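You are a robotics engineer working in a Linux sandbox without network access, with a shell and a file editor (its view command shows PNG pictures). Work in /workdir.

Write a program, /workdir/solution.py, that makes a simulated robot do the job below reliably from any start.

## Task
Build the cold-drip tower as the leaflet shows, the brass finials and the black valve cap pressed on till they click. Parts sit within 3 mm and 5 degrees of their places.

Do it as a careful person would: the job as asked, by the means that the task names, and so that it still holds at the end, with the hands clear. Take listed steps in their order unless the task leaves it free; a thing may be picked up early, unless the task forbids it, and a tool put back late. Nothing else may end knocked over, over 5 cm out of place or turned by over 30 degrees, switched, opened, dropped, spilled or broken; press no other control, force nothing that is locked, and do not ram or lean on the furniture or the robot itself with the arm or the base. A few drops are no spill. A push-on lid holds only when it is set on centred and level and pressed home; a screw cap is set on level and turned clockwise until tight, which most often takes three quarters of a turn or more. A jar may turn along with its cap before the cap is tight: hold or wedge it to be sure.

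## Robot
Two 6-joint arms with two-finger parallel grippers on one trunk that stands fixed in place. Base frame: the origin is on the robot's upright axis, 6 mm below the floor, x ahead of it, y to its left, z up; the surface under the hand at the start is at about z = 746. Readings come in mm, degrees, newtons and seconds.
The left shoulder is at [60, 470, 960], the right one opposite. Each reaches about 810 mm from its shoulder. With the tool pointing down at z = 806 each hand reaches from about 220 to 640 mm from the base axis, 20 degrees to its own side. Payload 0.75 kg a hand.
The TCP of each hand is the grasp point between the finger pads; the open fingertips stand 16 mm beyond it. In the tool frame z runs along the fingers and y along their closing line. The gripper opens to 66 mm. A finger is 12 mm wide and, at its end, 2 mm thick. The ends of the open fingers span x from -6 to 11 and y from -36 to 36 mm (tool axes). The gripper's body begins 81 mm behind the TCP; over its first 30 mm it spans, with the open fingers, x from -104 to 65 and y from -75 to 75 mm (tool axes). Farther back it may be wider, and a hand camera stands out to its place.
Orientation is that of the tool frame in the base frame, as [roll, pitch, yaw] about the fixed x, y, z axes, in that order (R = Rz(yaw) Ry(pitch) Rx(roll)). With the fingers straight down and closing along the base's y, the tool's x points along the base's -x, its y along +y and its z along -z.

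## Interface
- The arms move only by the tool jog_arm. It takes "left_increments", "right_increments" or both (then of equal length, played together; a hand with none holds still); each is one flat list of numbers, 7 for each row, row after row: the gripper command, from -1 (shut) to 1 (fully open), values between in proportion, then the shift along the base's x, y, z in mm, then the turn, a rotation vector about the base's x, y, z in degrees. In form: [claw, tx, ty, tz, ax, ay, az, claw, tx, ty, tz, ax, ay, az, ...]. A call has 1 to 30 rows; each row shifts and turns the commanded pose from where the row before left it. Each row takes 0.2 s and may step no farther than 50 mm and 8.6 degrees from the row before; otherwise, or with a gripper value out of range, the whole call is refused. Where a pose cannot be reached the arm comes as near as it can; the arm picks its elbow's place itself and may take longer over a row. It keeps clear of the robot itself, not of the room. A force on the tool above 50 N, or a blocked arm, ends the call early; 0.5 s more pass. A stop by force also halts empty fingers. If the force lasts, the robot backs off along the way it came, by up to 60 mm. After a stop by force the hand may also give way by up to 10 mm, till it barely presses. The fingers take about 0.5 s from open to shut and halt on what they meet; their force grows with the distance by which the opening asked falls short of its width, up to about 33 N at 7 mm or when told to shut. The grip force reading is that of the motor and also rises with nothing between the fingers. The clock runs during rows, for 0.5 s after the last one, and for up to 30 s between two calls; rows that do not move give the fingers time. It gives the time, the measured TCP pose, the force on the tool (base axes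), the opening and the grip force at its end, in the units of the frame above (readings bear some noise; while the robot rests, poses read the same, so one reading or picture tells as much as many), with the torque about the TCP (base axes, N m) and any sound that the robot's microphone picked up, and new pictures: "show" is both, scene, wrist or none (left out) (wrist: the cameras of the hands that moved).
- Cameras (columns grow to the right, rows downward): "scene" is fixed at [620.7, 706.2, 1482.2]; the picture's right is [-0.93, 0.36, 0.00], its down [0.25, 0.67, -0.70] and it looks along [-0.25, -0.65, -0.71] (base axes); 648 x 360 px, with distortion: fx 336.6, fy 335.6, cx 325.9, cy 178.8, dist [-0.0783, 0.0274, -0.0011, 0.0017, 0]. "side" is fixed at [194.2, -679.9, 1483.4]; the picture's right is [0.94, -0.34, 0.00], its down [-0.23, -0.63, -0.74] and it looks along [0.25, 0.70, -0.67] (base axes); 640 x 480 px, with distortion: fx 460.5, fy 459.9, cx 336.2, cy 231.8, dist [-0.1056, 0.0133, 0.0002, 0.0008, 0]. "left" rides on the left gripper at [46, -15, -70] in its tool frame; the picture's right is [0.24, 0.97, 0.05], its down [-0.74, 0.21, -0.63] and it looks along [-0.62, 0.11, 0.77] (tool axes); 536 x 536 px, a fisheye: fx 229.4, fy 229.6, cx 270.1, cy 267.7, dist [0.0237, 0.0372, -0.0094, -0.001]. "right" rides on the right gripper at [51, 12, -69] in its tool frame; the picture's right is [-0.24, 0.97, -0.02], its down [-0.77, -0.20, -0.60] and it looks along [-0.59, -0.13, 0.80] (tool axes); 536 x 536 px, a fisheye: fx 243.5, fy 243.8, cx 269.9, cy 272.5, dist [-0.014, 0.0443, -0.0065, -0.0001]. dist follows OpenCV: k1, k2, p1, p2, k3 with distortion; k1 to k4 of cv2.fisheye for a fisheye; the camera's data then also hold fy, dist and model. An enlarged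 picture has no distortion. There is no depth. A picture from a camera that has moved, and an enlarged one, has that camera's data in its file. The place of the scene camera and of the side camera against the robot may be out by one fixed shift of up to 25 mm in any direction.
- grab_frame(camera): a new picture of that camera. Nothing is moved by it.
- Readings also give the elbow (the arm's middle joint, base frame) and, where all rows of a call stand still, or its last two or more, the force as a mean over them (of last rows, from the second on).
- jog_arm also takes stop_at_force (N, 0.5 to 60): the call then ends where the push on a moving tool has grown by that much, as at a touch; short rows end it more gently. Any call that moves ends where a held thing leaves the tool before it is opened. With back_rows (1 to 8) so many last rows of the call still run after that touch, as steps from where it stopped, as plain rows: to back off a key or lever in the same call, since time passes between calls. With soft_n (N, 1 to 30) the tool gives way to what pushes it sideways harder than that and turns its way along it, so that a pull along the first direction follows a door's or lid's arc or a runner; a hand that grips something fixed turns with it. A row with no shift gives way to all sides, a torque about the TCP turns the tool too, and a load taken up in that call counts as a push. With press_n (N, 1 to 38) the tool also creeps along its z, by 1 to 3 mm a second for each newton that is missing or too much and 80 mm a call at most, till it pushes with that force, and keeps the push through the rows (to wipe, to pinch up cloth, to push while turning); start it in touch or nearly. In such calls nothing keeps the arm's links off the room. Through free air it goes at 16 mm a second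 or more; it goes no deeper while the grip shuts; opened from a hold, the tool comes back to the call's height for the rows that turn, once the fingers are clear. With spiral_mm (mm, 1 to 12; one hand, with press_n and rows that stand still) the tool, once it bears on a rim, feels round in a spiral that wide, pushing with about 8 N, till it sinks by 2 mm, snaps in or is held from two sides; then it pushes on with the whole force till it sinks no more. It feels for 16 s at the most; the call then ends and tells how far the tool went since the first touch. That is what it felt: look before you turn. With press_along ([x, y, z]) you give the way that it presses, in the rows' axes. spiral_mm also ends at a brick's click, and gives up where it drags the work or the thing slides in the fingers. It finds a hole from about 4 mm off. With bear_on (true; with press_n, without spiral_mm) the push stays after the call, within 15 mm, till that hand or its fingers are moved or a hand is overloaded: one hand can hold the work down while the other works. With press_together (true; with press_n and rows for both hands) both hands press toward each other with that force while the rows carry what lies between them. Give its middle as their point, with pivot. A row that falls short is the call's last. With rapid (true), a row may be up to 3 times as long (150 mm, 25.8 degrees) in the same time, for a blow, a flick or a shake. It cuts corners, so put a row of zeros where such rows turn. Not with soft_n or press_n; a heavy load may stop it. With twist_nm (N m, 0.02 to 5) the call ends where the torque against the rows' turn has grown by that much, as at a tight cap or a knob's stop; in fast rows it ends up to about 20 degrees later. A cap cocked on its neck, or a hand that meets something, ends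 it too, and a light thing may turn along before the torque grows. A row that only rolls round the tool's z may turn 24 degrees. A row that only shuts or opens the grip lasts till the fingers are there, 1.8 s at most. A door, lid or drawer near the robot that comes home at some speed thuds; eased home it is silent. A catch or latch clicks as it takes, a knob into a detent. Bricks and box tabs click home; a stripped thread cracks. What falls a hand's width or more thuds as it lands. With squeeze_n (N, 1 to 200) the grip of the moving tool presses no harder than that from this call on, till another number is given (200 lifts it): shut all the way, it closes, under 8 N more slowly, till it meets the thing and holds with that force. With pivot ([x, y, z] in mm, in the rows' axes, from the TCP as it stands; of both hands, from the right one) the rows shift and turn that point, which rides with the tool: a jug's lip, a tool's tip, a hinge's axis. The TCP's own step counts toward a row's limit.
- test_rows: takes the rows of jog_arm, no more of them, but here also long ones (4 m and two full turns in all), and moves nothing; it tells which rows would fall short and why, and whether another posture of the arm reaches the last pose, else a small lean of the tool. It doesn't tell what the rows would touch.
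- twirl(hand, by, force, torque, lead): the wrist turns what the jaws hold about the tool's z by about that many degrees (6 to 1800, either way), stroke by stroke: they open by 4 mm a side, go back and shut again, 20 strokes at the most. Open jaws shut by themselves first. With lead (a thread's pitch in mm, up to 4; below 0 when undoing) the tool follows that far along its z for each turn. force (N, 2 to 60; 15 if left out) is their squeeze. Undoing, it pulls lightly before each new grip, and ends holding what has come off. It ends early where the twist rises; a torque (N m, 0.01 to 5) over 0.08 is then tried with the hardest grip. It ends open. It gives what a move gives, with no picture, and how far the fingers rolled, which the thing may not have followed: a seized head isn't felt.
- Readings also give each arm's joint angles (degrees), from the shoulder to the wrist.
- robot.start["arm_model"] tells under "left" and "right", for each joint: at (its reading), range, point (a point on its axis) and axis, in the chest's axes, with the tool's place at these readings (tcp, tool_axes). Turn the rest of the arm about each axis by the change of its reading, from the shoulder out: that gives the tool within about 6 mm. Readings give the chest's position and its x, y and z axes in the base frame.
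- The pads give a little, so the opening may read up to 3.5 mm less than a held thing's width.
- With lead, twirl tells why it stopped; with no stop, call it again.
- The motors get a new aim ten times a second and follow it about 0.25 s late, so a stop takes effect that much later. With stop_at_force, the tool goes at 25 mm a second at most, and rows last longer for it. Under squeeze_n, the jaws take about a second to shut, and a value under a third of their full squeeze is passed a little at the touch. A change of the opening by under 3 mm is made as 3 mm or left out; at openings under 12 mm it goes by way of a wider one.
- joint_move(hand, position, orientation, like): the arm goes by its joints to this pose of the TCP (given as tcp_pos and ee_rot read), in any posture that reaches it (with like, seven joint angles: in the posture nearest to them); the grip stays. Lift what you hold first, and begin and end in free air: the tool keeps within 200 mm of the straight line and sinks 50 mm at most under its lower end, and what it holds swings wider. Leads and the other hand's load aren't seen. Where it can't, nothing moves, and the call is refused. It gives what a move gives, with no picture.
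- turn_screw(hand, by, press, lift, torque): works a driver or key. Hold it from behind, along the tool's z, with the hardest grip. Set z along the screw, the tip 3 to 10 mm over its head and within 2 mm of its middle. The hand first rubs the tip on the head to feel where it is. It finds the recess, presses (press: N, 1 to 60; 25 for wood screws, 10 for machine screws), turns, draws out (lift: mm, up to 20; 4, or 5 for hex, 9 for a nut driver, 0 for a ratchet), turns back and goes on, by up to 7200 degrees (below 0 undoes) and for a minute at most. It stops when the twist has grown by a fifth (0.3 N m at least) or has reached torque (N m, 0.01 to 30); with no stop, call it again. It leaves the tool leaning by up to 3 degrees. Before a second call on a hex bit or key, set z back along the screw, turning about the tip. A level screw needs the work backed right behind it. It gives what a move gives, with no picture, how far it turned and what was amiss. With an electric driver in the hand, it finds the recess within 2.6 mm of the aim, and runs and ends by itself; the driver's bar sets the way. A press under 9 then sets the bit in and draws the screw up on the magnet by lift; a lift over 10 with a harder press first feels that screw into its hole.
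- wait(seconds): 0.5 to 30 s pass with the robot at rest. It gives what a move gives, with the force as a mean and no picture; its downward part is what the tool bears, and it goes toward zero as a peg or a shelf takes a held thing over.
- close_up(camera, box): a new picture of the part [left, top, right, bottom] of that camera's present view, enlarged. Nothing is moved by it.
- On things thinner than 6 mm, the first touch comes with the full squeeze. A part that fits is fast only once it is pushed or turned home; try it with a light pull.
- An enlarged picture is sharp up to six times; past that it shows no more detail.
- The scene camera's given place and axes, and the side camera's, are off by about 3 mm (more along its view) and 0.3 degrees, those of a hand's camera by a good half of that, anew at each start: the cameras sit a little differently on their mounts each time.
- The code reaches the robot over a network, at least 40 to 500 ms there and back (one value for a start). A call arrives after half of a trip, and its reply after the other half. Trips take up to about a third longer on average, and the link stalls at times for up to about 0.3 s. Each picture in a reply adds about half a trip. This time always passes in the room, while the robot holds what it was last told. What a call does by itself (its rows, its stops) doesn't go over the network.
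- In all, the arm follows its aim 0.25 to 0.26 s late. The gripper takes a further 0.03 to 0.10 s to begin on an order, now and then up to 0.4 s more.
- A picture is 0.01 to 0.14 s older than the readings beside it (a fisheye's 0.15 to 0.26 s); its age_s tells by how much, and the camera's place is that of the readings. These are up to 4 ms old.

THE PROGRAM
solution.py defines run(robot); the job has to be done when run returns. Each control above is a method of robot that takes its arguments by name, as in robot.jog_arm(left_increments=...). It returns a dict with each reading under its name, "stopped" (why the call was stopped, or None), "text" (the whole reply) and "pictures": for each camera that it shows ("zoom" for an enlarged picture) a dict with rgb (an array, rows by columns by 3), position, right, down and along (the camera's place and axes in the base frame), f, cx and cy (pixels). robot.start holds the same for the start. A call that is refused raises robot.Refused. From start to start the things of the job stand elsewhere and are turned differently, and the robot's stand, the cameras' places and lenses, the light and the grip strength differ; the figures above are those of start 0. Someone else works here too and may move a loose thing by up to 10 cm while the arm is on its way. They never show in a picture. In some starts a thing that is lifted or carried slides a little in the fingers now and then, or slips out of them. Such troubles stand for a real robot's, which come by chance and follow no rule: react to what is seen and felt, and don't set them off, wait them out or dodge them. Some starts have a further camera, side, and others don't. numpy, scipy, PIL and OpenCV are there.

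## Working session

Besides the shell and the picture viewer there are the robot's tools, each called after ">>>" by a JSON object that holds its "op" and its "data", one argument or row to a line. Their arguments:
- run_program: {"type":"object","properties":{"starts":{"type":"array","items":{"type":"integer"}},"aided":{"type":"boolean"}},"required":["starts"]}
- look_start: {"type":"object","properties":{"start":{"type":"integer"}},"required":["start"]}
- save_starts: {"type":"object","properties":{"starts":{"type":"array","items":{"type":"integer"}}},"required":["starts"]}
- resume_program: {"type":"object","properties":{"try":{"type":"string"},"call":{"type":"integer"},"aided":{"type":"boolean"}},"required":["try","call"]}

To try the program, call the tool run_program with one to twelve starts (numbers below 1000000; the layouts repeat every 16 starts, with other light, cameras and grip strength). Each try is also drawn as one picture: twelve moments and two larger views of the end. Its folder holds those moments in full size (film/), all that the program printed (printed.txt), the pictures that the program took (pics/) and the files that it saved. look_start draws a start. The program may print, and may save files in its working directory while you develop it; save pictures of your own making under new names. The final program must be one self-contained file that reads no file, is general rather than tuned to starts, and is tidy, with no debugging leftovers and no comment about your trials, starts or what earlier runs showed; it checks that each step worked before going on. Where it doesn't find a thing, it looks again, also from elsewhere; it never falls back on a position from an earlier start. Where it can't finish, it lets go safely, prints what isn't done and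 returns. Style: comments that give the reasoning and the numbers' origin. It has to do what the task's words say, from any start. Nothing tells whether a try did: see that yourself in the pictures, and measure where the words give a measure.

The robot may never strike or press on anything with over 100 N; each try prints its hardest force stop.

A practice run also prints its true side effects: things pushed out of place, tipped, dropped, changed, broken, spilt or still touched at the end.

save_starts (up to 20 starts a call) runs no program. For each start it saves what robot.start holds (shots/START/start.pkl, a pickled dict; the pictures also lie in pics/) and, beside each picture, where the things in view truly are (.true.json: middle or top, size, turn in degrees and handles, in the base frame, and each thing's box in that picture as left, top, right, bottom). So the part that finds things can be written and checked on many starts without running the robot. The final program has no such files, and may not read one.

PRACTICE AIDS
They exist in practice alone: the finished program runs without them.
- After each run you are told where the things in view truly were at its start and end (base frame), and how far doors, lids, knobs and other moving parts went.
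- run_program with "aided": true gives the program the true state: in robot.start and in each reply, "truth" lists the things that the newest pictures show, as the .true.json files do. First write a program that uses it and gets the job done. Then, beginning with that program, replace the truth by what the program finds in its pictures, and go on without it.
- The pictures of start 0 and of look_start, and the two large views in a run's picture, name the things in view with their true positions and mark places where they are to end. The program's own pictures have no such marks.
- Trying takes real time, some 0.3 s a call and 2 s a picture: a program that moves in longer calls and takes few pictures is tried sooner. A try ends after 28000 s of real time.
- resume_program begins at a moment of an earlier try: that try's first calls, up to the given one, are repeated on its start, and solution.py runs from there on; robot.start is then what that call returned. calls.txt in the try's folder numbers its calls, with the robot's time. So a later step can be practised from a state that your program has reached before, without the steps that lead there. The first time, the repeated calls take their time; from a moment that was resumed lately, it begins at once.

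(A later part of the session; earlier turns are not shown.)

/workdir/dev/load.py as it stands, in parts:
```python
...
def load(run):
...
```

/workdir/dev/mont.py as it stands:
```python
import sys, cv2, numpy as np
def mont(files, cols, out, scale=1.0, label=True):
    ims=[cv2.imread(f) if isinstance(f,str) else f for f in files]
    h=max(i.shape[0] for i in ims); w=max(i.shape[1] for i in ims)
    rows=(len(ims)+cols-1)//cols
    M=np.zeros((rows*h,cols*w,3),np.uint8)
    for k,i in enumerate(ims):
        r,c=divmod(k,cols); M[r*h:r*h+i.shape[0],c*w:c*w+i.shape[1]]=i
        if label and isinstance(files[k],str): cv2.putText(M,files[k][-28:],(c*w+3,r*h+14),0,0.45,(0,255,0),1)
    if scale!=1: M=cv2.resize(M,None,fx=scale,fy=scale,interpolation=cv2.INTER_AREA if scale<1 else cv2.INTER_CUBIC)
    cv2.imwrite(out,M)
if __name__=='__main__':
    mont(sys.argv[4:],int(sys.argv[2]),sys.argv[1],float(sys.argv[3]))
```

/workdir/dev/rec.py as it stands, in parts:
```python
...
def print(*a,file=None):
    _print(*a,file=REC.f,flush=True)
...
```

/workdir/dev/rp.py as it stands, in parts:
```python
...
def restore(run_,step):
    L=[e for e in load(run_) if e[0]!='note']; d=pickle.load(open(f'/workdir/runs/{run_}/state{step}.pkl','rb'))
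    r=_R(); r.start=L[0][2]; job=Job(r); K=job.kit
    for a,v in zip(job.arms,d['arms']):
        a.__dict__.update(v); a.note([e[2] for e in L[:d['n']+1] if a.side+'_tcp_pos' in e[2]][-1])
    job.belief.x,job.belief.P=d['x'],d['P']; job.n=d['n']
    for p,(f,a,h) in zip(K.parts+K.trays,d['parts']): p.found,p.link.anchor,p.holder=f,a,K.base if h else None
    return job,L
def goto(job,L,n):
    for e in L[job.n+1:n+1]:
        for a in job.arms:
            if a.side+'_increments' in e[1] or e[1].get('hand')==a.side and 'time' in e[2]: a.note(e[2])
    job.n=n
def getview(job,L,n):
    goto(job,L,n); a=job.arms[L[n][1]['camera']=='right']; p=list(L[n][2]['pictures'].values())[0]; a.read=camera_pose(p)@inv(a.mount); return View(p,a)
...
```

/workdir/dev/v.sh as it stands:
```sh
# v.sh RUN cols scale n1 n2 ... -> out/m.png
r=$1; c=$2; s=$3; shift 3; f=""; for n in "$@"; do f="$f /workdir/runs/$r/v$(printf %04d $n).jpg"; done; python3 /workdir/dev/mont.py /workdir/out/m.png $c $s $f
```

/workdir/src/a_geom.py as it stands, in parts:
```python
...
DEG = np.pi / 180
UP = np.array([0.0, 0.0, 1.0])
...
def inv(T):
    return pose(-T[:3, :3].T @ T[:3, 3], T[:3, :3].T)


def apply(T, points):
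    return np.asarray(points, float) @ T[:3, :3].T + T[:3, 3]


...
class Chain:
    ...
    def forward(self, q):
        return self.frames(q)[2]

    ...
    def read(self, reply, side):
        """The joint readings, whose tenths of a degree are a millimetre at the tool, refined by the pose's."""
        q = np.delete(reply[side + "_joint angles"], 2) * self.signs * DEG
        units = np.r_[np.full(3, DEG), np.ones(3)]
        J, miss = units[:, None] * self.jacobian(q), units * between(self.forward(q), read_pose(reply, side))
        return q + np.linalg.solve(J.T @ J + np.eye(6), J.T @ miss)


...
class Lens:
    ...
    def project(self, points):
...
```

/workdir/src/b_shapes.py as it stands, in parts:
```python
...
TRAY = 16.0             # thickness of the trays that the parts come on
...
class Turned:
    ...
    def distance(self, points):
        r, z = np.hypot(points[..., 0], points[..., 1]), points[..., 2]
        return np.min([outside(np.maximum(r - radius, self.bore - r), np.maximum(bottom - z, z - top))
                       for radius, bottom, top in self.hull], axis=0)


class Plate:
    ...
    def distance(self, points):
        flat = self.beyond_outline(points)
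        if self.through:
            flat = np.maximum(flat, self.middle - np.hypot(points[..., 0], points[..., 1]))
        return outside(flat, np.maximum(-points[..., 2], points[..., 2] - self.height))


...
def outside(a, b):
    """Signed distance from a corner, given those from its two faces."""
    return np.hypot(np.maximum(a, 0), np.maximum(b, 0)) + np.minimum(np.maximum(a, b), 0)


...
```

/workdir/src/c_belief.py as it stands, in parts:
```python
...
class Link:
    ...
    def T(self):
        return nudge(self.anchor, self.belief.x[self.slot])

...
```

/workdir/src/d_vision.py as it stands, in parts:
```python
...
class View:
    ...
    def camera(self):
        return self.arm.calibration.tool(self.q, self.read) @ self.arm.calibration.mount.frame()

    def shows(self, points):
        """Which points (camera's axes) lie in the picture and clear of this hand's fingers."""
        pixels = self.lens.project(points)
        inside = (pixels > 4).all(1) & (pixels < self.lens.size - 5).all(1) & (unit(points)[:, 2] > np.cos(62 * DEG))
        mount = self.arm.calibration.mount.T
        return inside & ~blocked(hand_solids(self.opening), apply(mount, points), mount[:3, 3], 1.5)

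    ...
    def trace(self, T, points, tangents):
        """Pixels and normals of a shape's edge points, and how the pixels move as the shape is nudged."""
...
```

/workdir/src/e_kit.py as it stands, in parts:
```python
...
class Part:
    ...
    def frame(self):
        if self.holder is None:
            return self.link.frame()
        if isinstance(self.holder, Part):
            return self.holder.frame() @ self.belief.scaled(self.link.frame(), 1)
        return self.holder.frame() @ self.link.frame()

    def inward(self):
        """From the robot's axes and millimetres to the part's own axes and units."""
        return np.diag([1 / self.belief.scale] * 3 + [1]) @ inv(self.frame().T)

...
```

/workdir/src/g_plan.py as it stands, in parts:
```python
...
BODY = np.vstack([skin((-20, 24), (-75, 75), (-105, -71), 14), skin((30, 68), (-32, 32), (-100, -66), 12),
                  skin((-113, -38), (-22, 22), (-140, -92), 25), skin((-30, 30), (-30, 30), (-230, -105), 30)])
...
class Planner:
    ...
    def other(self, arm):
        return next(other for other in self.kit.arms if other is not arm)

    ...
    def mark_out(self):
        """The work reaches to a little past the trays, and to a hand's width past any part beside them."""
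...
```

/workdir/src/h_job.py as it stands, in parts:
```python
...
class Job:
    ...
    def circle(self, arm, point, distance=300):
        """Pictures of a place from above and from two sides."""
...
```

```bash
cd /workdir && sh dev/v.sh 020_start28 4 0.6 966 967 984 985 987 988 1031 1032; cat > /tmp/a.py <<'E'
exec(open('/workdir/dev/rp.py').read())
np.set_printoptions(precision=1,suppress=True,linewidth=200)
job,L=restore('020_start28',18)
for n in list(range(962,992))+[1031,1032]:
    r=L[n][2]; t={x['name']:x for x in r.get('truth',[])}
    s=''
    for k in ('valve stem','water tank','drip tower base'):
        if k in t: s+=' %s %s'%(k[:5],t[k].get('middle'))
    print(n,L[n][0],L[n][1].get('hand',L[n][1].get('camera','')),r.get('left_joint angles',''),r.get('right_joint angles',''),s)
print(L[984][2]['truth'][0])
E
python3 /tmp/a.py
```

```text
962 jog_arm  [55.1, 21.9, 0.0, 77.2, 8.1, 19.5, -0.5] [46.6, -22.5, 0.0, 123.8, 0.9, 24.7, -1.4]  valve None water None drip  None
963 jog_arm  [55.1, 21.9, 0.0, 77.4, 8.2, 19.5, -0.5] [46.6, -22.5, 0.0, 123.8, 0.9, 24.7, -1.4]  valve None water None drip  None
964 jog_arm  [55.2, 21.0, 0.0, 68.6, 6.6, 29.4, 1.0] [46.6, -22.5, 0.0, 123.8, 0.9, 24.7, -1.4]  valve None water None drip  None
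965 jog_arm  [55.0, 21.0, 0.0, 68.5, 7.4, 29.5, 0.6] [46.6, -22.5, 0.0, 123.8, 0.9, 24.7, -1.4]  valve None water None drip  None
966 close_up left    valve None water None drip  None
967 close_up right    valve None water None drip  None
968 joint_move left [55.0, 21.6, 0.0, 60.0, 7.1, 37.3, 0.8] [46.6, -22.5, 0.0, 123.8, 0.9, 24.7, -1.4]  valve None water None drip  None
969 joint_move left [78.9, 1.3, 0.0, 76.8, -39.4, 66.3, 60.4] [46.6, -22.5, 0.0, 123.8, 0.9, 24.7, -1.4]  valve None water None drip  None
970 joint_move right [78.9, 1.2, 0.0, 77.0, -39.5, 66.3, 60.4] [-3.7, 26.4, 0.0, 106.5, 11.7, 23.6, -21.7]  valve None water None drip  None
971 close_up right    valve None water None drip  None
972 grab_frame right    valve None water None drip  None
973 jog_arm  [78.9, 1.2, 0.0, 77.0, -39.5, 66.3, 60.4] [-3.6, 28.1, 0.0, 106.4, 12.4, 21.9, -22.3]  valve None water None drip  None
974 close_up right    valve None water None drip  None
975 jog_arm  [78.9, 1.2, 0.0, 77.0, -39.5, 66.3, 60.4] [-3.6, 29.9, 0.0, 106.5, 14.2, 20.6, -24.2]  valve None water None drip  None
976 jog_arm  [78.9, 1.2, 0.0, 77.0, -39.5, 66.3, 60.4] [-3.6, 31.1, 0.0, 106.3, 15.3, 19.6, -25.5]  valve None water None drip  None
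977 jog_arm  [78.9, 1.2, 0.0, 77.0, -39.5, 66.3, 60.4] [-3.6, 32.4, 0.0, 106.0, 15.1, 18.8, -25.1]  valve None water None drip  None
978 jog_arm  [78.9, 1.2, 0.0, 77.0, -39.5, 66.3, 60.4] [-3.6, 32.4, 0.0, 106.0, 16.1, 18.6, -26.5]  valve None water None drip  None
979 jog_arm  [78.9, 1.2, 0.0, 77.0, -39.5, 66.3, 60.4] [-3.6, 27.0, 0.0, 105.3, 11.3, 24.2, -21.7]  valve None water None drip  None
980 close_up right    valve None water None drip  None
981 joint_move right [78.9, 1.2, 0.0, 77.0, -39.5, 66.3, 60.4] [-3.6, 21.1, 0.0, 103.4, 8.0, 31.9, -18.1]  valve None water None drip  None
982 joint_move right [78.9, 1.2, 0.0, 77.0, -39.5, 66.3, 60.4] [-3.5, 10.4, 0.0, 73.1, 3.4, 72.7, -11.4]  valve None water None drip  None
983 joint_move right [78.9, 1.2, 0.0, 77.0, -39.5, 66.3, 60.4] [47.3, 22.7, 0.0, 48.9, 3.6, 84.4, -8.5]  valve None water None drip  None
984 close_up right    valve None water None drip  None
985 close_up left    valve None water None drip  None
986 jog_arm  [78.9, 1.2, 0.0, 77.0, -39.5, 66.3, 60.4] [49.9, 24.2, 0.0, 50.3, -5.1, 81.6, 9.9]  valve None water None drip  None
987 close_up right    valve None water None drip  None
988 close_up left    valve None water None drip  None
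989 jog_arm  [78.9, 1.2, 0.0, 77.0, -39.5, 66.3, 60.4] [49.0, 21.0, 0.0, 56.3, -1.5, 78.6, 2.1]  valve None water None drip  None
990 jog_arm  [78.9, 1.2, 0.0, 77.0, -39.5, 66.3, 60.4] [49.0, 20.6, 0.0, 57.5, -1.8, 78.0, 2.0]  valve None water None drip  None
991 jog_arm  [78.9, 1.2, 0.0, 77.0, -39.5, 66.3, 60.4] [48.9, 20.3, 0.0, 59.4, -1.5, 76.3, 1.9]  valve None water None drip  None
1031 close_up left    valve None water None drip  None
1032 close_up right    valve None water None drip  None
{'name': 'drip tower base', 'centre': [415.0, -56.0, 752.0], 'size': [166.0, 151.0, 24.0], 'yaw': -6.0, 'tilt': 0, 'foot_top_z': [740.0, 764.0]}
```

View /workdir/out/m.png

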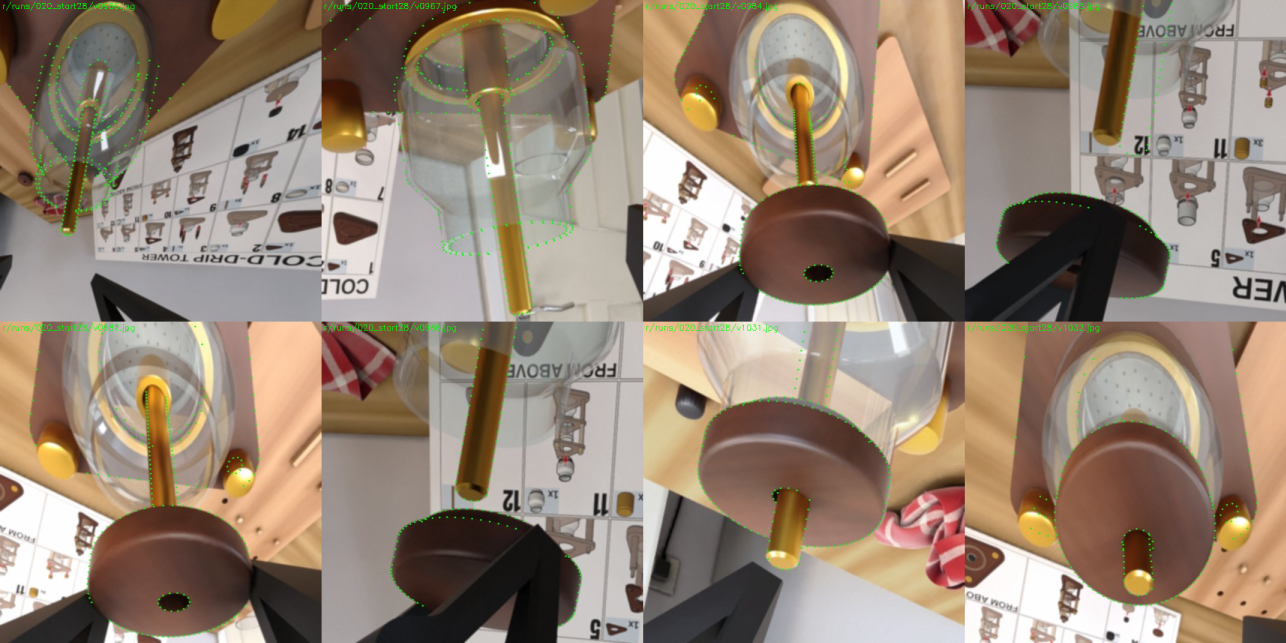

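```bash
cd /workdir && cat > dev/slips.py <<'E'
import pickle,sys,re,glob,os
import numpy as np
for d in sorted(glob.glob('/workdir/runs/*')):
    if os.path.basename(d)<sys.argv[1] or not os.path.exists(d+'/log.pkl'): continue
    L=[e for e in pickle.load(open(d+'/log.pkl','rb')) if e[0]!='note']
    tr=open(d+'/trace.txt').read() if os.path.exists(d+'/trace.txt') else ''
    out=[]
    for n,e in enumerate(L):
        if 'left the tool' in str(e[2].get('stopped')):
            side='left' if 'left hand' in e[2]['stopped'] else 'right'
            p=[x[2] for x in L[:n] if 'time' in x[2] and side+'_tcp_pos' in x[2]][-1]
            out.append('#%d %s w%.0f %s->%s %.1fs'%(n,e[0][:4],p[side+'_grip_width'],np.round(p[side+'_tcp_pos']),np.round(e[2][side+'_tcp_pos']),e[2]['time']-p['time']))
    print(os.path.basename(d),'carries',tr.count('  opening'),'|',' ; '.join(out))
E
python3 dev/slips.py 012; sh dev/v.sh 020_start28 3 0.7 286 290 374; python3 dev/mont.py out/n.png 2 1 runs/020_start0/film/*1[01]*.png; ls runs/020_start0/film
```

```text
012_start10 carries 9 | 
012_start3 carries 5 | #201 jog_ w21 [414. 254. 788.]->[413. 253. 812.] 2.1s
012_start4 carries 0 | 
013_start28 carries 10 | #51 join w18 [613. 234. 895.]->[ 611.  233. 1015.] 2.8s
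013_start4 carries 12 | 
014_start3 carries 0 | 
014_start4 carries 0 | 
015_start4 carries 0 | 
016_start0 carries 3 | 
016_start10 carries 6 | 
016_start13 carries 3 | 
016_start2 carries 4 | #48 jog_ w24 [527. 123. 774.]->[424. 115. 775.] 6.6s
016_start4 carries 4 | #49 jog_ w22 [438. -20. 780.]->[396.  -1. 776.] 2.1s
016_start5 carries 3 | 
017_start0 carries 16 | 
017_start10 carries 12 | #53 jog_ w23 [470.  61. 780.]->[466.  58. 781.] 1.8s
017_start13 carries 13 | 
017_start2 carries 0 | 
020_start0 carries 11 | #197 join w16 [ 512.  368. 1008.]->[ 486.   81. 1010.] 1.8s ; #433 join w16 [443. 391. 996.]->[468. 138. 998.] 1.8s
020_start10 carries 1 | #50 jog_ w24 [449. -24. 778.]->[440. -21. 782.] 1.8s
020_start13 carries 20 | 
020_start2 carries 6 | 
020_start28 carries 23 | 
020_start3 carries 20 | 
00_0s.png
01_25s.png
02_92s.png
03_118s.png
04_148s.png
05_189s.png
06_265s.png
07_331s.png
08_426s.png
09_528s.png
10_727s.png
11_831s.png
```

View /workdir/runs/020_start0/film.png

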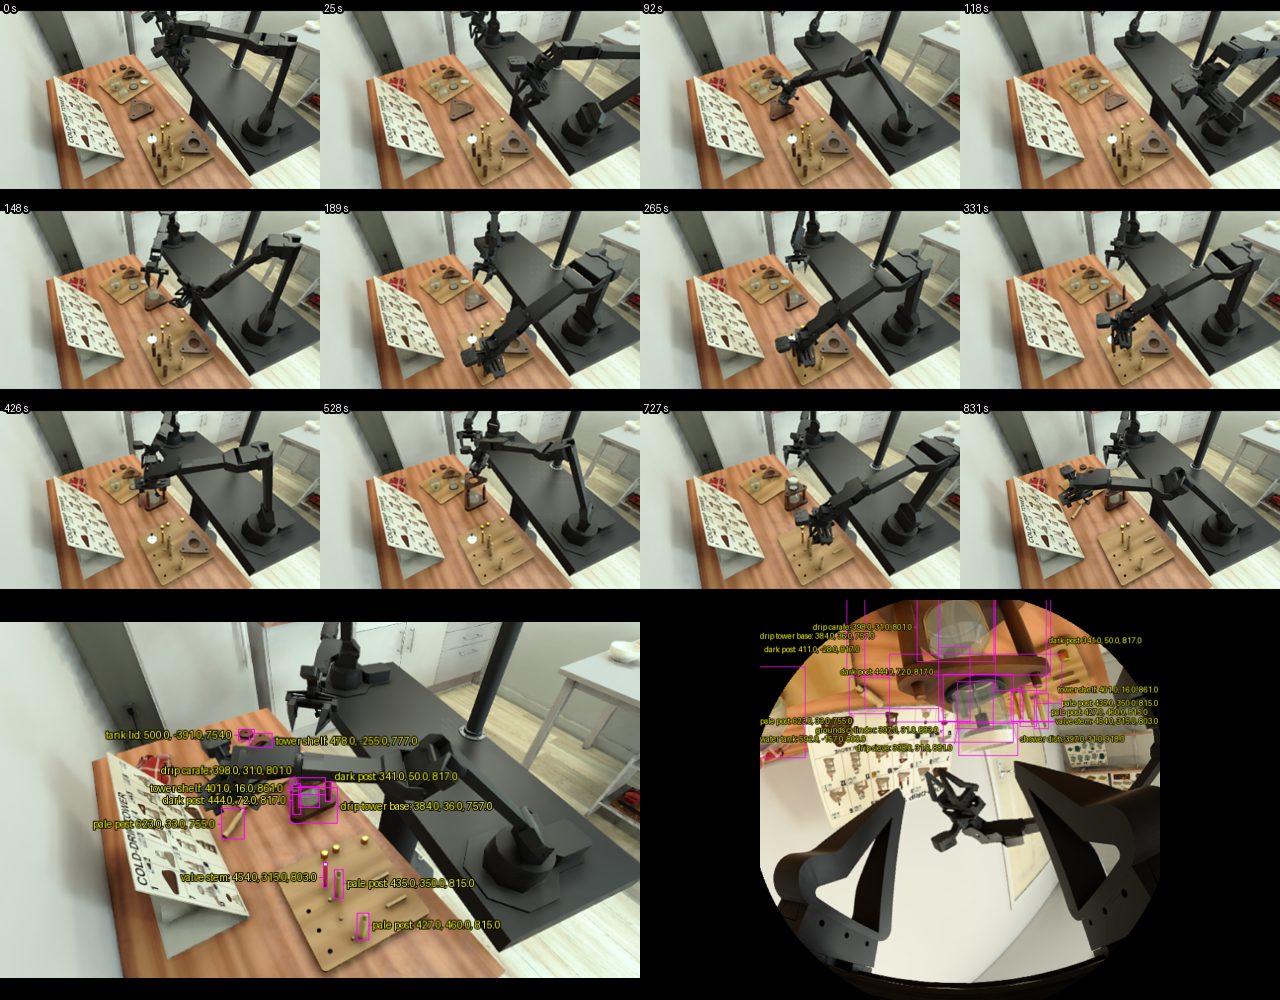

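View /workdir/out/m.png

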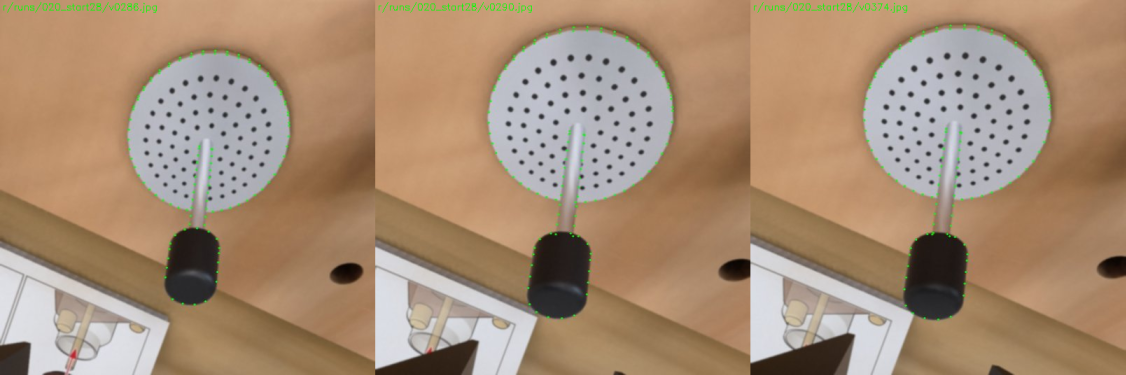

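```bash
cd /workdir && cat > /tmp/a.py <<'E'
exec(open('/workdir/dev/rp.py').read())
np.set_printoptions(precision=1,suppress=True,linewidth=200)
job,L=restore('020_start28',7); K=job.kit; a=job.arms[0]; job.planner.mark_out()
for n in (289,291,292,293,312,313,314,375,376,377):
    goto(job,L,n); T=a.frame().T; B=apply(T,BODY)
    d=[(round(p.shape.distance(apply(p.inward(),B)).min(),1),p.kind,BODY[p.shape.distance(apply(p.inward(),B)).argmin()], apply(inv(T)@p.frame().T,UP*p.shape.height)) for p in K.parts if p.found]
    print(n,L[n][0],a.q/DEG,T[:3,3],a.force,min(d,key=lambda x:x[0]),L[n][2]['text'][:100].split('time')[0])
E
python3 /tmp/a.py
```

```text
289 jog_arm [-42.2  56.4  46.3  28.6  59.3 -73.4] [588.3 116.7 842.7] [ 0.2 -1.1  1.3] (np.float64(30.6), 'stem', array([ 30.,  32., -66.]), array([ 26.8,  43. , -34.4])) 
291 jog_arm [-42.4  56.9  46.7  30.1  58.5 -73.8] [589.5 116.6 837.5] [-4.6  5.7  7.4] (np.float64(25.5), 'stem', array([ 30.,  32., -66.]), array([ 24.7,  43.1, -39.8])) 
292 jog_arm [-42.4  57.1  46.5  30.4  57.6 -73.6] [591.7 114.3 837.7] [-0.8  1.3 14.4] (np.float64(24.9), 'stem', array([ 30.,  32., -66.]), array([ 26. ,  45.3, -41.2])) 
293 jog_arm [-42.   57.3  46.6  31.3  56.5 -73.3] [597.7 117.  836.9] [ 2.3 -0.3 19.4] (np.float64(19.7), 'stem', array([ 30.,  32., -66.]), array([ 30.5,  43.5, -46.4])) 
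312 jog_arm [-42.3  56.9  46.7  29.9  57.9 -74.3] [590.8 115.5 837.3] [-2.1  1.7  6.1] (np.float64(25.0), 'stem', array([ 30.,  32., -66.]), array([ 24.8,  44.4, -40.8])) 
313 jog_arm [-42.4  57.3  46.3  30.6  58.1 -74. ] [591.6 115.3 837. ] [-5.   4.1 15.9] (np.float64(24.5), 'stem', array([ 30.,  32., -66.]), array([ 25.5,  44.7, -41.4])) 
314 jog_arm [-42.5  57.2  46.6  31.2  57.2 -73.8] [593.1 113.9 836.9] [-4.5  1.1 21.5] (np.float64(23.5), 'stem', array([ 30.,  32., -66.]), array([ 26.4,  45.7, -42.9])) 
375 jog_arm [-42.3  57.6  46.3  29.5  58.5 -74.5] [588.7 116.1 831.4] [-2.5  4.3  1.4] (np.float64(22.9), 'stem', array([ 30.,  32., -66.]), array([ 20.3,  43.8, -43.7])) 
376 jog_arm [-42.4  58.1  47.6  30.2  57.6 -75.3] [586.5 118.9 819.1] [-3.7  3.2  1.4] (np.float64(17.0), 'stem', array([ 13. ,  34.1, -71. ]), array([ 12.5,  40.9, -52.6])) 
377 jog_arm [-42.3  58.9  46.7  30.1  57.5 -75.4] [588.  117.3 815.9] [-6.1  5.3  1.2] (np.float64(13.1), 'stem', array([ 13. ,  47.7, -71. ]), array([ 11.4,  42.6, -56. ])) 
```

```bash
cd /workdir && cat > /tmp/a.py <<'E'
exec(open('/workdir/dev/rp.py').read())
np.set_printoptions(precision=1,suppress=True,linewidth=200)
job,L=restore('020_start2',6); K=job.kit; P=job.planner; P.mark_out(); part=K.parts[6]
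for p in K.parts: print(p.kind,p.frame().T[:3,3],end='; ')
print()
print([ (n,L[n][0]) for n in range(235,250)])
job,L=restore('020_start0',3)
for n in range(135,150):
    e=L[n]; print(n,e[0],e[1].get('hand'),np.array(e[1].get('like',0)),np.array(e[1].get('position',0)),'REFUSED' if 'time' not in e[2] else (e[2].get('left_tcp_pos'),e[2].get('right_tcp_pos')))
print(L[135][2].get('right_joint angles'),job.arms[1].q/DEG,job.arms[0].q/DEG)
E
python3 /tmp/a.py; ls runs/020_start10/pics | tail -12; head -9 runs/020_start10/trace.txt; sed -n '/^def find_plates/,/^$/p' src/d_vision.py
```

```text
base [401.4  64.5 734.5]; carafe [401.8  63.6 756.5]; dark post [471.9  74.8 741.5]; dark post [358.3 120.5 741.9]; dark post [375.3  -1.5 741.8]; shelf [402.1  64.8 862.5]; cylinder [457.5 -81.2 751.8]; sieve [587.2 263.5 751.8]; dish [ 613.  -314.6  751.8]; pale post [532.5 406.6 751.8]; pale post [530.4 369.6 751.8]; pale post [541.6 455.6 751.9]; shelf [ 386.7 -257.   764.6]; finial [475.2 248.7 751.8]; finial [416.2 250.9 751.8]; finial [371.1 203.9 751.8]; tank [459.5 -80.2 751.8]; stem [526.3 298.6 736.9]; lid [ 337.4 -127.   751.8]; cap [ 559.8 -382.5  734.7]; 
[(235, 'close_up'), (236, 'joint_move'), (237, 'grab_frame'), (238, 'joint_move'), (239, 'grab_frame'), (240, 'joint_move'), (241, 'joint_move'), (242, 'joint_move'), (243, 'grab_frame'), (244, 'joint_move'), (245, 'grab_frame'), (246, 'joint_move'), (247, 'grab_frame'), (248, 'joint_move'), (249, 'grab_frame')]
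135 jog_arm None 0 0 ([444.1, 74.3, 941.0], [332.0, -32.0, 856.2])
136 close_up None 0 0 REFUSED
137 close_up None 0 0 REFUSED
138 joint_move right [ 78.8  22.    0.  137.1  37.  -53.2 -11.6] [239.6 -59.7 869.5] REFUSED
139 joint_move right [ 71.8  25.7   0.  126.7  38.9 -47.7 -16.7] [300.2 -36.3 872. ] ([444.1, 74.3, 941.0], [300.0, -37.7, 858.0])
140 joint_move right [ 75.3  23.8   0.  131.9  38.  -50.5 -14.2] [269.  -46.9 870.3] ([444.1, 74.3, 941.1], [268.8, -48.6, 857.8])
141 joint_move right [ 78.8  22.    0.  137.1  37.  -53.2 -11.6] [239.6 -59.9 869.4] REFUSED
142 joint_move left [ -2.8 -29.6   0.  110.    0.3  88.7  -2.7] [ 297.6  480.9 1103.9] ([300.4, 479.8, 1100.7], [268.4, -49.4, 857.5])
143 joint_move right [ 78.8  22.    0.  137.1  37.  -53.2 -11.6] [239.6 -59.9 869.4] REFUSED
144 joint_move right [ 76.5  23.1   0.  133.5  37.6 -51.4 -13.3] [259.1 -49.7 871.7] ([299.4, 479.7, 1100.8], [259.2, -52.2, 858.6])
145 joint_move right [ 77.6  22.5   0.  135.3  37.3 -52.3 -12.5] [249.2 -54.7 870.5] REFUSED
146 joint_move right [ 47.1  14.8   0.  128.  -61.1 -32.5  39.7] [303.4 -69.6 892.4] ([299.4, 479.7, 1100.8], [297.2, -74.1, 876.4])
147 joint_move left [  5.7  12.3   0.  100.    3.7  51.5  -1.3] [512.7 414.9 934.6] ([507.1, 417.2, 927.7], [297.1, -74.1, 876.5])
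148 close_up None 0 0 REFUSED
149 grab_frame None 0 0 REFUSED
[68.2, 29.6, 0.0, 121.6, 39.8, -44.8, -19.3] [ 68.2  29.5 121.7  39.8 -44.8 -19.3] [-44.9  30.2  70.5  -2.8  63.6   0.7]
067_right.json
067_right.png
070_right.json
070_right.png
072_right.json
072_right.png
075_left.json
075_left.png
077_left.json
077_left.png
079_left.json
079_left.png
missing [] scale 1.073
== step 0 call 39
shift [-50.  20.   0.]
   #41 l base q79 s90 u0 d1.2
   others ['cyli 230 q50 s100', 'tank 274 q32 s57']
   #45 l base q77 s85 u5 d0.5
  opening 23.8 of 23.3
TROUBLE base stopped in row 4 (left hand): the held thing left the tool; the commanded pose is now the measured one 51
  offers []
def find_plates(view, belief):
    """The base and the shelves in a picture, found by their three dark holes with no calibration."""
    grey = np.log(view.colour.mean(2) + 20)
    spots = cv2.GaussianBlur(cv2.morphologyEx(grey, cv2.MORPH_BLACKHAT, np.ones((11, 11))), (0, 0), 1.5)
    xx, xy, yy = (cv2.Sobel(spots, -1, dx, 2 - dx) for dx in (2, 1, 0))
    spots = np.where(xx < 0, xx * yy - xy * xy, 0)      # high for round spots, low for lines
    rows, columns = np.nonzero(spots == cv2.dilate(spots, np.ones((7, 7))))
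    order = np.argsort(-spots[rows, columns])[:400]
    rays = view.lens.rays(np.column_stack([columns, rows])[order])
    camera = view.camera().T
    eye, rays = camera[:3, 3], rays[view.shows(300 * rays)] @ camera[:3, :3].T
    rays = rays[rays[:, 2] < -0.5][:70]
    holes = rays * (belief.table + 30 - eye[2]) / rays[:, 2:]
    trios = holes[list(combinations(range(len(holes)), 3))].reshape(-1, 3, 3)
    ranks = np.array([sum(trio) for trio in combinations(range(len(holes)), 3)])
    sides = np.linalg.norm(trios - np.roll(trios, 1, 1), axis=2) / (POST_CIRCLE * np.sqrt(3))
    fair = (np.abs(np.log(sides.mean(1))) < 0.27) & (sides.max(1) < 1.2 * sides.min(1))
    found = []
    for index in np.flatnonzero(fair)[np.argsort(ranks[fair])][:30]:
        trio = trios[index] / sides[index].mean()
        middle = trio.mean(0)
        yaw = np.angle((((trio - middle) @ [1, 1j, 0]) ** 3).sum()) / 3
        for kind in ("base", "shelf"):
            T = pose(rotation=camera[:3, :3].T) @ pose(middle - UP * SHAPES[kind].height, rot(UP * yaw))
            match = Match(view, SHAPES[kind], T, np.diag(spread(3, 3) ** 2))
            if match.refine(T, 2.5)[1] > 0.25:
                found.append((kind, match.search()))
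    plates = []
    for kind, match in sorted(found, key=lambda entry: -entry[1].quality):
        if all(np.linalg.norm(match.T[:3, 3] - other.T[:3, 3]) > 100 for _, other in plates):
            plates.append((kind, match))
    return [(kind, match) for kind, match in plates if match.quality > 0.45 and match.share > 0.75]
```

```bash
cd /workdir && cat > /tmp/a.py <<'E'
exec(open('/workdir/dev/rp.py').read())
np.set_printoptions(precision=0,suppress=True,linewidth=200)
for run,ns in (('020_start0',(138,144,145,162,164)),('020_start13',(131,133,137,154,155)),('020_start28',(211,213,946,947))):
    job,L=restore(run,0)
    for n in ns:
        e=L[n]; a=job.arms[e[1]['hand']=='right']; q=np.delete(e[1]['like'],2)*DEG*a.chain.signs; T=a.chain.forward(q); B=apply(T,BODY)
        goto(job,L,n-1); o=job.planner.other(a); 
        d=outside(B[:,0]-100,B[:,2]-850); k=d.argmin()
        print(run[9:],n,a.side[0],'ok ' if 'time' in e[2] else 'REF',q/DEG,'from',a.q/DEG,T[:3,3],'plat %.0f'%d[k],B[k],BODY[k],'hand %.0f'%cKDTree(apply(o.read,BODY)).query(B)[0].min(), 'sh %.0f'%np.linalg.norm(B-a.chain.shoulder,axis=1).min())
E
python3 /tmp/a.py; sed -n '/^class Chain/,/^class Lens/p' src/a_geom.py
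```

```text
0 138 r REF [ 79.  22. 137.  37. -53. -12.] from [ 68.  29. 122.  40. -45. -19.] [240. -60. 870.] plat 36 [119. -80. 880.] [ 24.  75. -94.] hand 216 sh 231
0 144 r ok  [ 76.  23. 133.  38. -51. -13.] from [ 75.  25. 132.  38. -50. -14.] [259. -50. 872.] plat 47 [131. -74. 885.] [  24.   75. -105.] hand 505 sh 248
0 145 r REF [ 78.  23. 135.  37. -52. -12.] from [ 76.  25. 133.  38. -51. -14.] [249. -55. 870.] plat 40 [121. -81. 884.] [  24.   75. -105.] hand 512 sh 240
0 162 r REF [ 79.  23. 137.  38. -53. -12.] from [ 47.  16. 129. -61. -33.  40.] [240. -63. 859.] plat 27 [113. -90. 874.] [  24.   75. -105.] hand 133 sh 231
0 164 r ok  [ 68.  21. 134.   5. -46.   5.] from [ 58.  19. 131. -28. -39.  23.] [248. -31. 882.] plat 62 [138. -82. 899.] [ 24.  75. -94.] hand 113 sh 251
13 131 r REF [ 78.  25. 131.  35. -47. -13.] from [ 67.  29. 126.  37. -44. -16.] [241. -34. 852.] plat 27 [116. -67. 872.] [  24.   75. -105.] hand 169 sh 257
13 133 r ok  [ 74.  26. 130.  36. -47. -14.] from [ 71.  28. 128.  36. -45. -15.] [270. -38. 853.] plat 48 [143. -64. 873.] [  24.   75. -105.] hand 151 sh 264
13 137 r REF [ 75.  26. 130.  35. -47. -14.] from [ 74.  28. 130.  36. -47. -14.] [260. -36. 854.] plat 41 [134. -64. 873.] [  24.   75. -105.] hand 493 sh 262
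13 154 r REF [ 78.  27. 131.  36. -47. -13.] from [ 99.  11. 125. -82.  49. 127.] [242. -38. 840.] plat 20 [117. -70. 861.] [  24.   75. -105.] hand 125 sh 256
13 155 r REF [ 92.  16. 127. -42.  17.  80.] from [ 99.  11. 125. -82.  49. 127.] [ 86. -67. 812.] plat -12 [  59. -160.  838.] [ 68. -32. -66.] hand 153 sh 273
28 211 r REF [ 60. -10. 122. -42.  32.  58.] from [ 73.   5. 153.  50. -39. -19.] [ 325. -145. 1018.] plat 207 [ 228. -167. 1013.] [ 68.  32. -66.] hand 31 sh 302
28 213 r ok  [ 65.  -5. 132. -11.   8.  33.] from [ 69.   0. 143.  20. -15.   7.] [242. -99. 944.] plat 117 [ 156. -149.  953.] [ 68.  32. -66.] hand 21 sh 253
28 946 l REF [-32.   8.  75. -17.  36.  19.] from [-32.  28. 106.  28. -15. -23.] [ 528.  136. 1197.] plat 460 [ 419.  195. 1181.] [  68.  -32. -100.] hand 318 sh 473
28 947 l ok  [-32.  20.  95.  13.   2.  -9.] from [-32.  28. 106.  28. -15. -23.] [ 577.  146. 1007.] plat 359 [ 375.  238. 1081.] [  30.  -30. -230.] hand 371 sh 410
class Chain:
    """One arm's six joints; link lengths are taken from the robot's own arm model."""

    def __init__(self, start, side):
        model = start["arm_model"][side]
        points = np.array(model["point"]) + np.round(start["chest position"])
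        used = [0, 1, 3, 4, 5, 6]                       # the third reading is a dummy joint
        mirror = np.sign(model["axis"][0][2])           # the left arm counts its rolls backward
        self.signs = np.array([mirror, 1, 1, mirror, 1, mirror])
        self.limits = np.array(model["range"])[used] * DEG
        self.shoulder = points[1]
        self.upper = np.linalg.norm(points[3] - points[1])
        self.fore = np.linalg.norm(points[5] - points[3])
        self.hand = np.linalg.norm(np.array(model["tcp"]) - model["point"][5])
        self.crook = np.arctan2(60, 300)                # the upper arm's kink, from the same model

    def frames(self, q):
        """Each joint's point and axis, and the tool's pose."""
        R1 = rot([0, 0, q[0]])
        elbow = self.shoulder + R1 @ rot([0, q[1] + self.crook, 0]) @ UP * self.upper
        R3 = R1 @ rot([0, q[1] + q[2], 0])
        wrist = elbow + R3[:, 2] * self.fore
        R4 = R3 @ rot([0, 0, q[3]])
        R6 = R4 @ rot([0, q[4], 0]) @ rot([0, 0, q[5]])
        points = np.array([self.shoulder, self.shoulder, elbow, wrist, wrist, wrist])
        axes = np.array([UP, R1[:, 1], R1[:, 1], R3[:, 2], R4[:, 1], R6[:, 2]])
        return points, axes, pose(wrist + R6[:, 2] * self.hand, R6)

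    def forward(self, q):
        return self.frames(q)[2]

    def jacobian(self, q):
        """The tool's twist (its own axes) for each joint's turn."""
        points, axes, T = self.frames(q)
        return np.hstack([np.cross(axes, T[:3, 3] - points) @ T[:3, :3], axes @ T[:3, :3]]).T

    def inverse(self, T, roll=0.0):
        """Joint angles with the elbow up and the forearm nearest to this roll, or None out of reach."""
        d = T[:3, 3] - T[:3, 2] * self.hand - self.shoulder
        reach = np.linalg.norm(d)
        cosine = (reach ** 2 - self.upper ** 2 - self.fore ** 2) / (2 * self.upper * self.fore)
        if abs(cosine) >= 1:
            return None
        bend = np.arccos(cosine)
        q1 = np.arctan2(d[1], d[0])
        q2 = (np.arctan2(np.hypot(d[0], d[1]), d[2]) - self.crook
              - np.arctan2(self.fore * np.sin(bend), self.upper + self.fore * cosine))
        q3 = bend + self.crook
        W = (rot([0, 0, q1]) @ rot([0, q2 + q3, 0])).T @ T[:3, :3]
        q4 = roll + wrap(np.arctan2(W[1, 2], W[0, 2]) - roll, np.pi)
        W = rot([0, 0, -q4]) @ W
        return np.array([q1, q2, q3, q4, np.arctan2(W[0, 2], W[2, 2]), np.arctan2(W[1, 0], W[1, 1])])

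    def read(self, reply, side):
        """The joint readings, whose tenths of a degree are a millimetre at the tool, refined by the pose's."""
        q = np.delete(reply[side + "_joint angles"], 2) * self.signs * DEG
        units = np.r_[np.full(3, DEG), np.ones(3)]
        J, miss = units[:, None] * self.jacobian(q), units * between(self.forward(q), read_pose(reply, side))
        return q + np.linalg.solve(J.T @ J + np.eye(6), J.T @ miss)


def read_pose(reply, side):
    turn = Rotation.from_euler("xyz", reply[side + "_ee_rot"], degrees=True)
    return pose(reply[side + "_tcp_pos"], turn.as_matrix())


# ---------------------------------------------------------------- cameras

def camera_pose(picture):
    axes = np.column_stack([picture["right"], picture["down"], picture["along"]])
    u, _, vt = np.linalg.svd(axes)
    return pose(picture["position"], u @ vt)


class Lens:
```

```bash
cd /workdir && cat > /tmp/a.py <<'E'
exec(open('/workdir/dev/rp.py').read())
ims=[]
for run in ('020_start3','020_start13'):
    job,L=restore(run,19); K=job.kit; best={}
    for n in range(job.n+1,len(L)):
        if L[n][0]=='grab_frame':
            v=getview(job,L,n); C=v.camera().T
            for i,t in enumerate(K.trays):
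                g=np.stack(np.meshgrid(np.arange(160,-160,-1.),np.arange(160,-160,-1.),[TRAY+0.],indexing='ij'),-1).reshape(-1,3)
                P=apply(inv(C)@t.frame().T,g*job.belief.scale); sc=v.shows(P).mean()-np.linalg.norm((C-t.frame().T)[:2,3])/1000
                if sc>best.get(i,(-9,))[0]:
                    px=v.lens.project(P).reshape(320,320,2).astype(np.float32); best[i]=sc,cv2.remap(v.colour,px,None,cv2.INTER_CUBIC),n,apply(t.inward(),C[:3,3])
    for i in (0,1): ims.append(best[i][1]); print(best[i][2:])
im=np.clip(np.hstack(ims),0,255).astype(np.uint8)[:,:,::-1].copy()
for k in range(4):
    for a in range(10,320,50):
        for b in range(10,320,50): cv2.circle(im,(k*320+a,b),1,(255,0,0),-1)
cv2.imwrite('out/m.png',im)
E
python3 /tmp/a.py
```

```text
(934, array([-63.46,  21.88, 297.07]))
(946, array([-52.39, -44.57, 299.59]))
(1030, array([-70.58,  20.18, 325.37]))
(1024, array([-48.26, -59.71, 325.71]))
```

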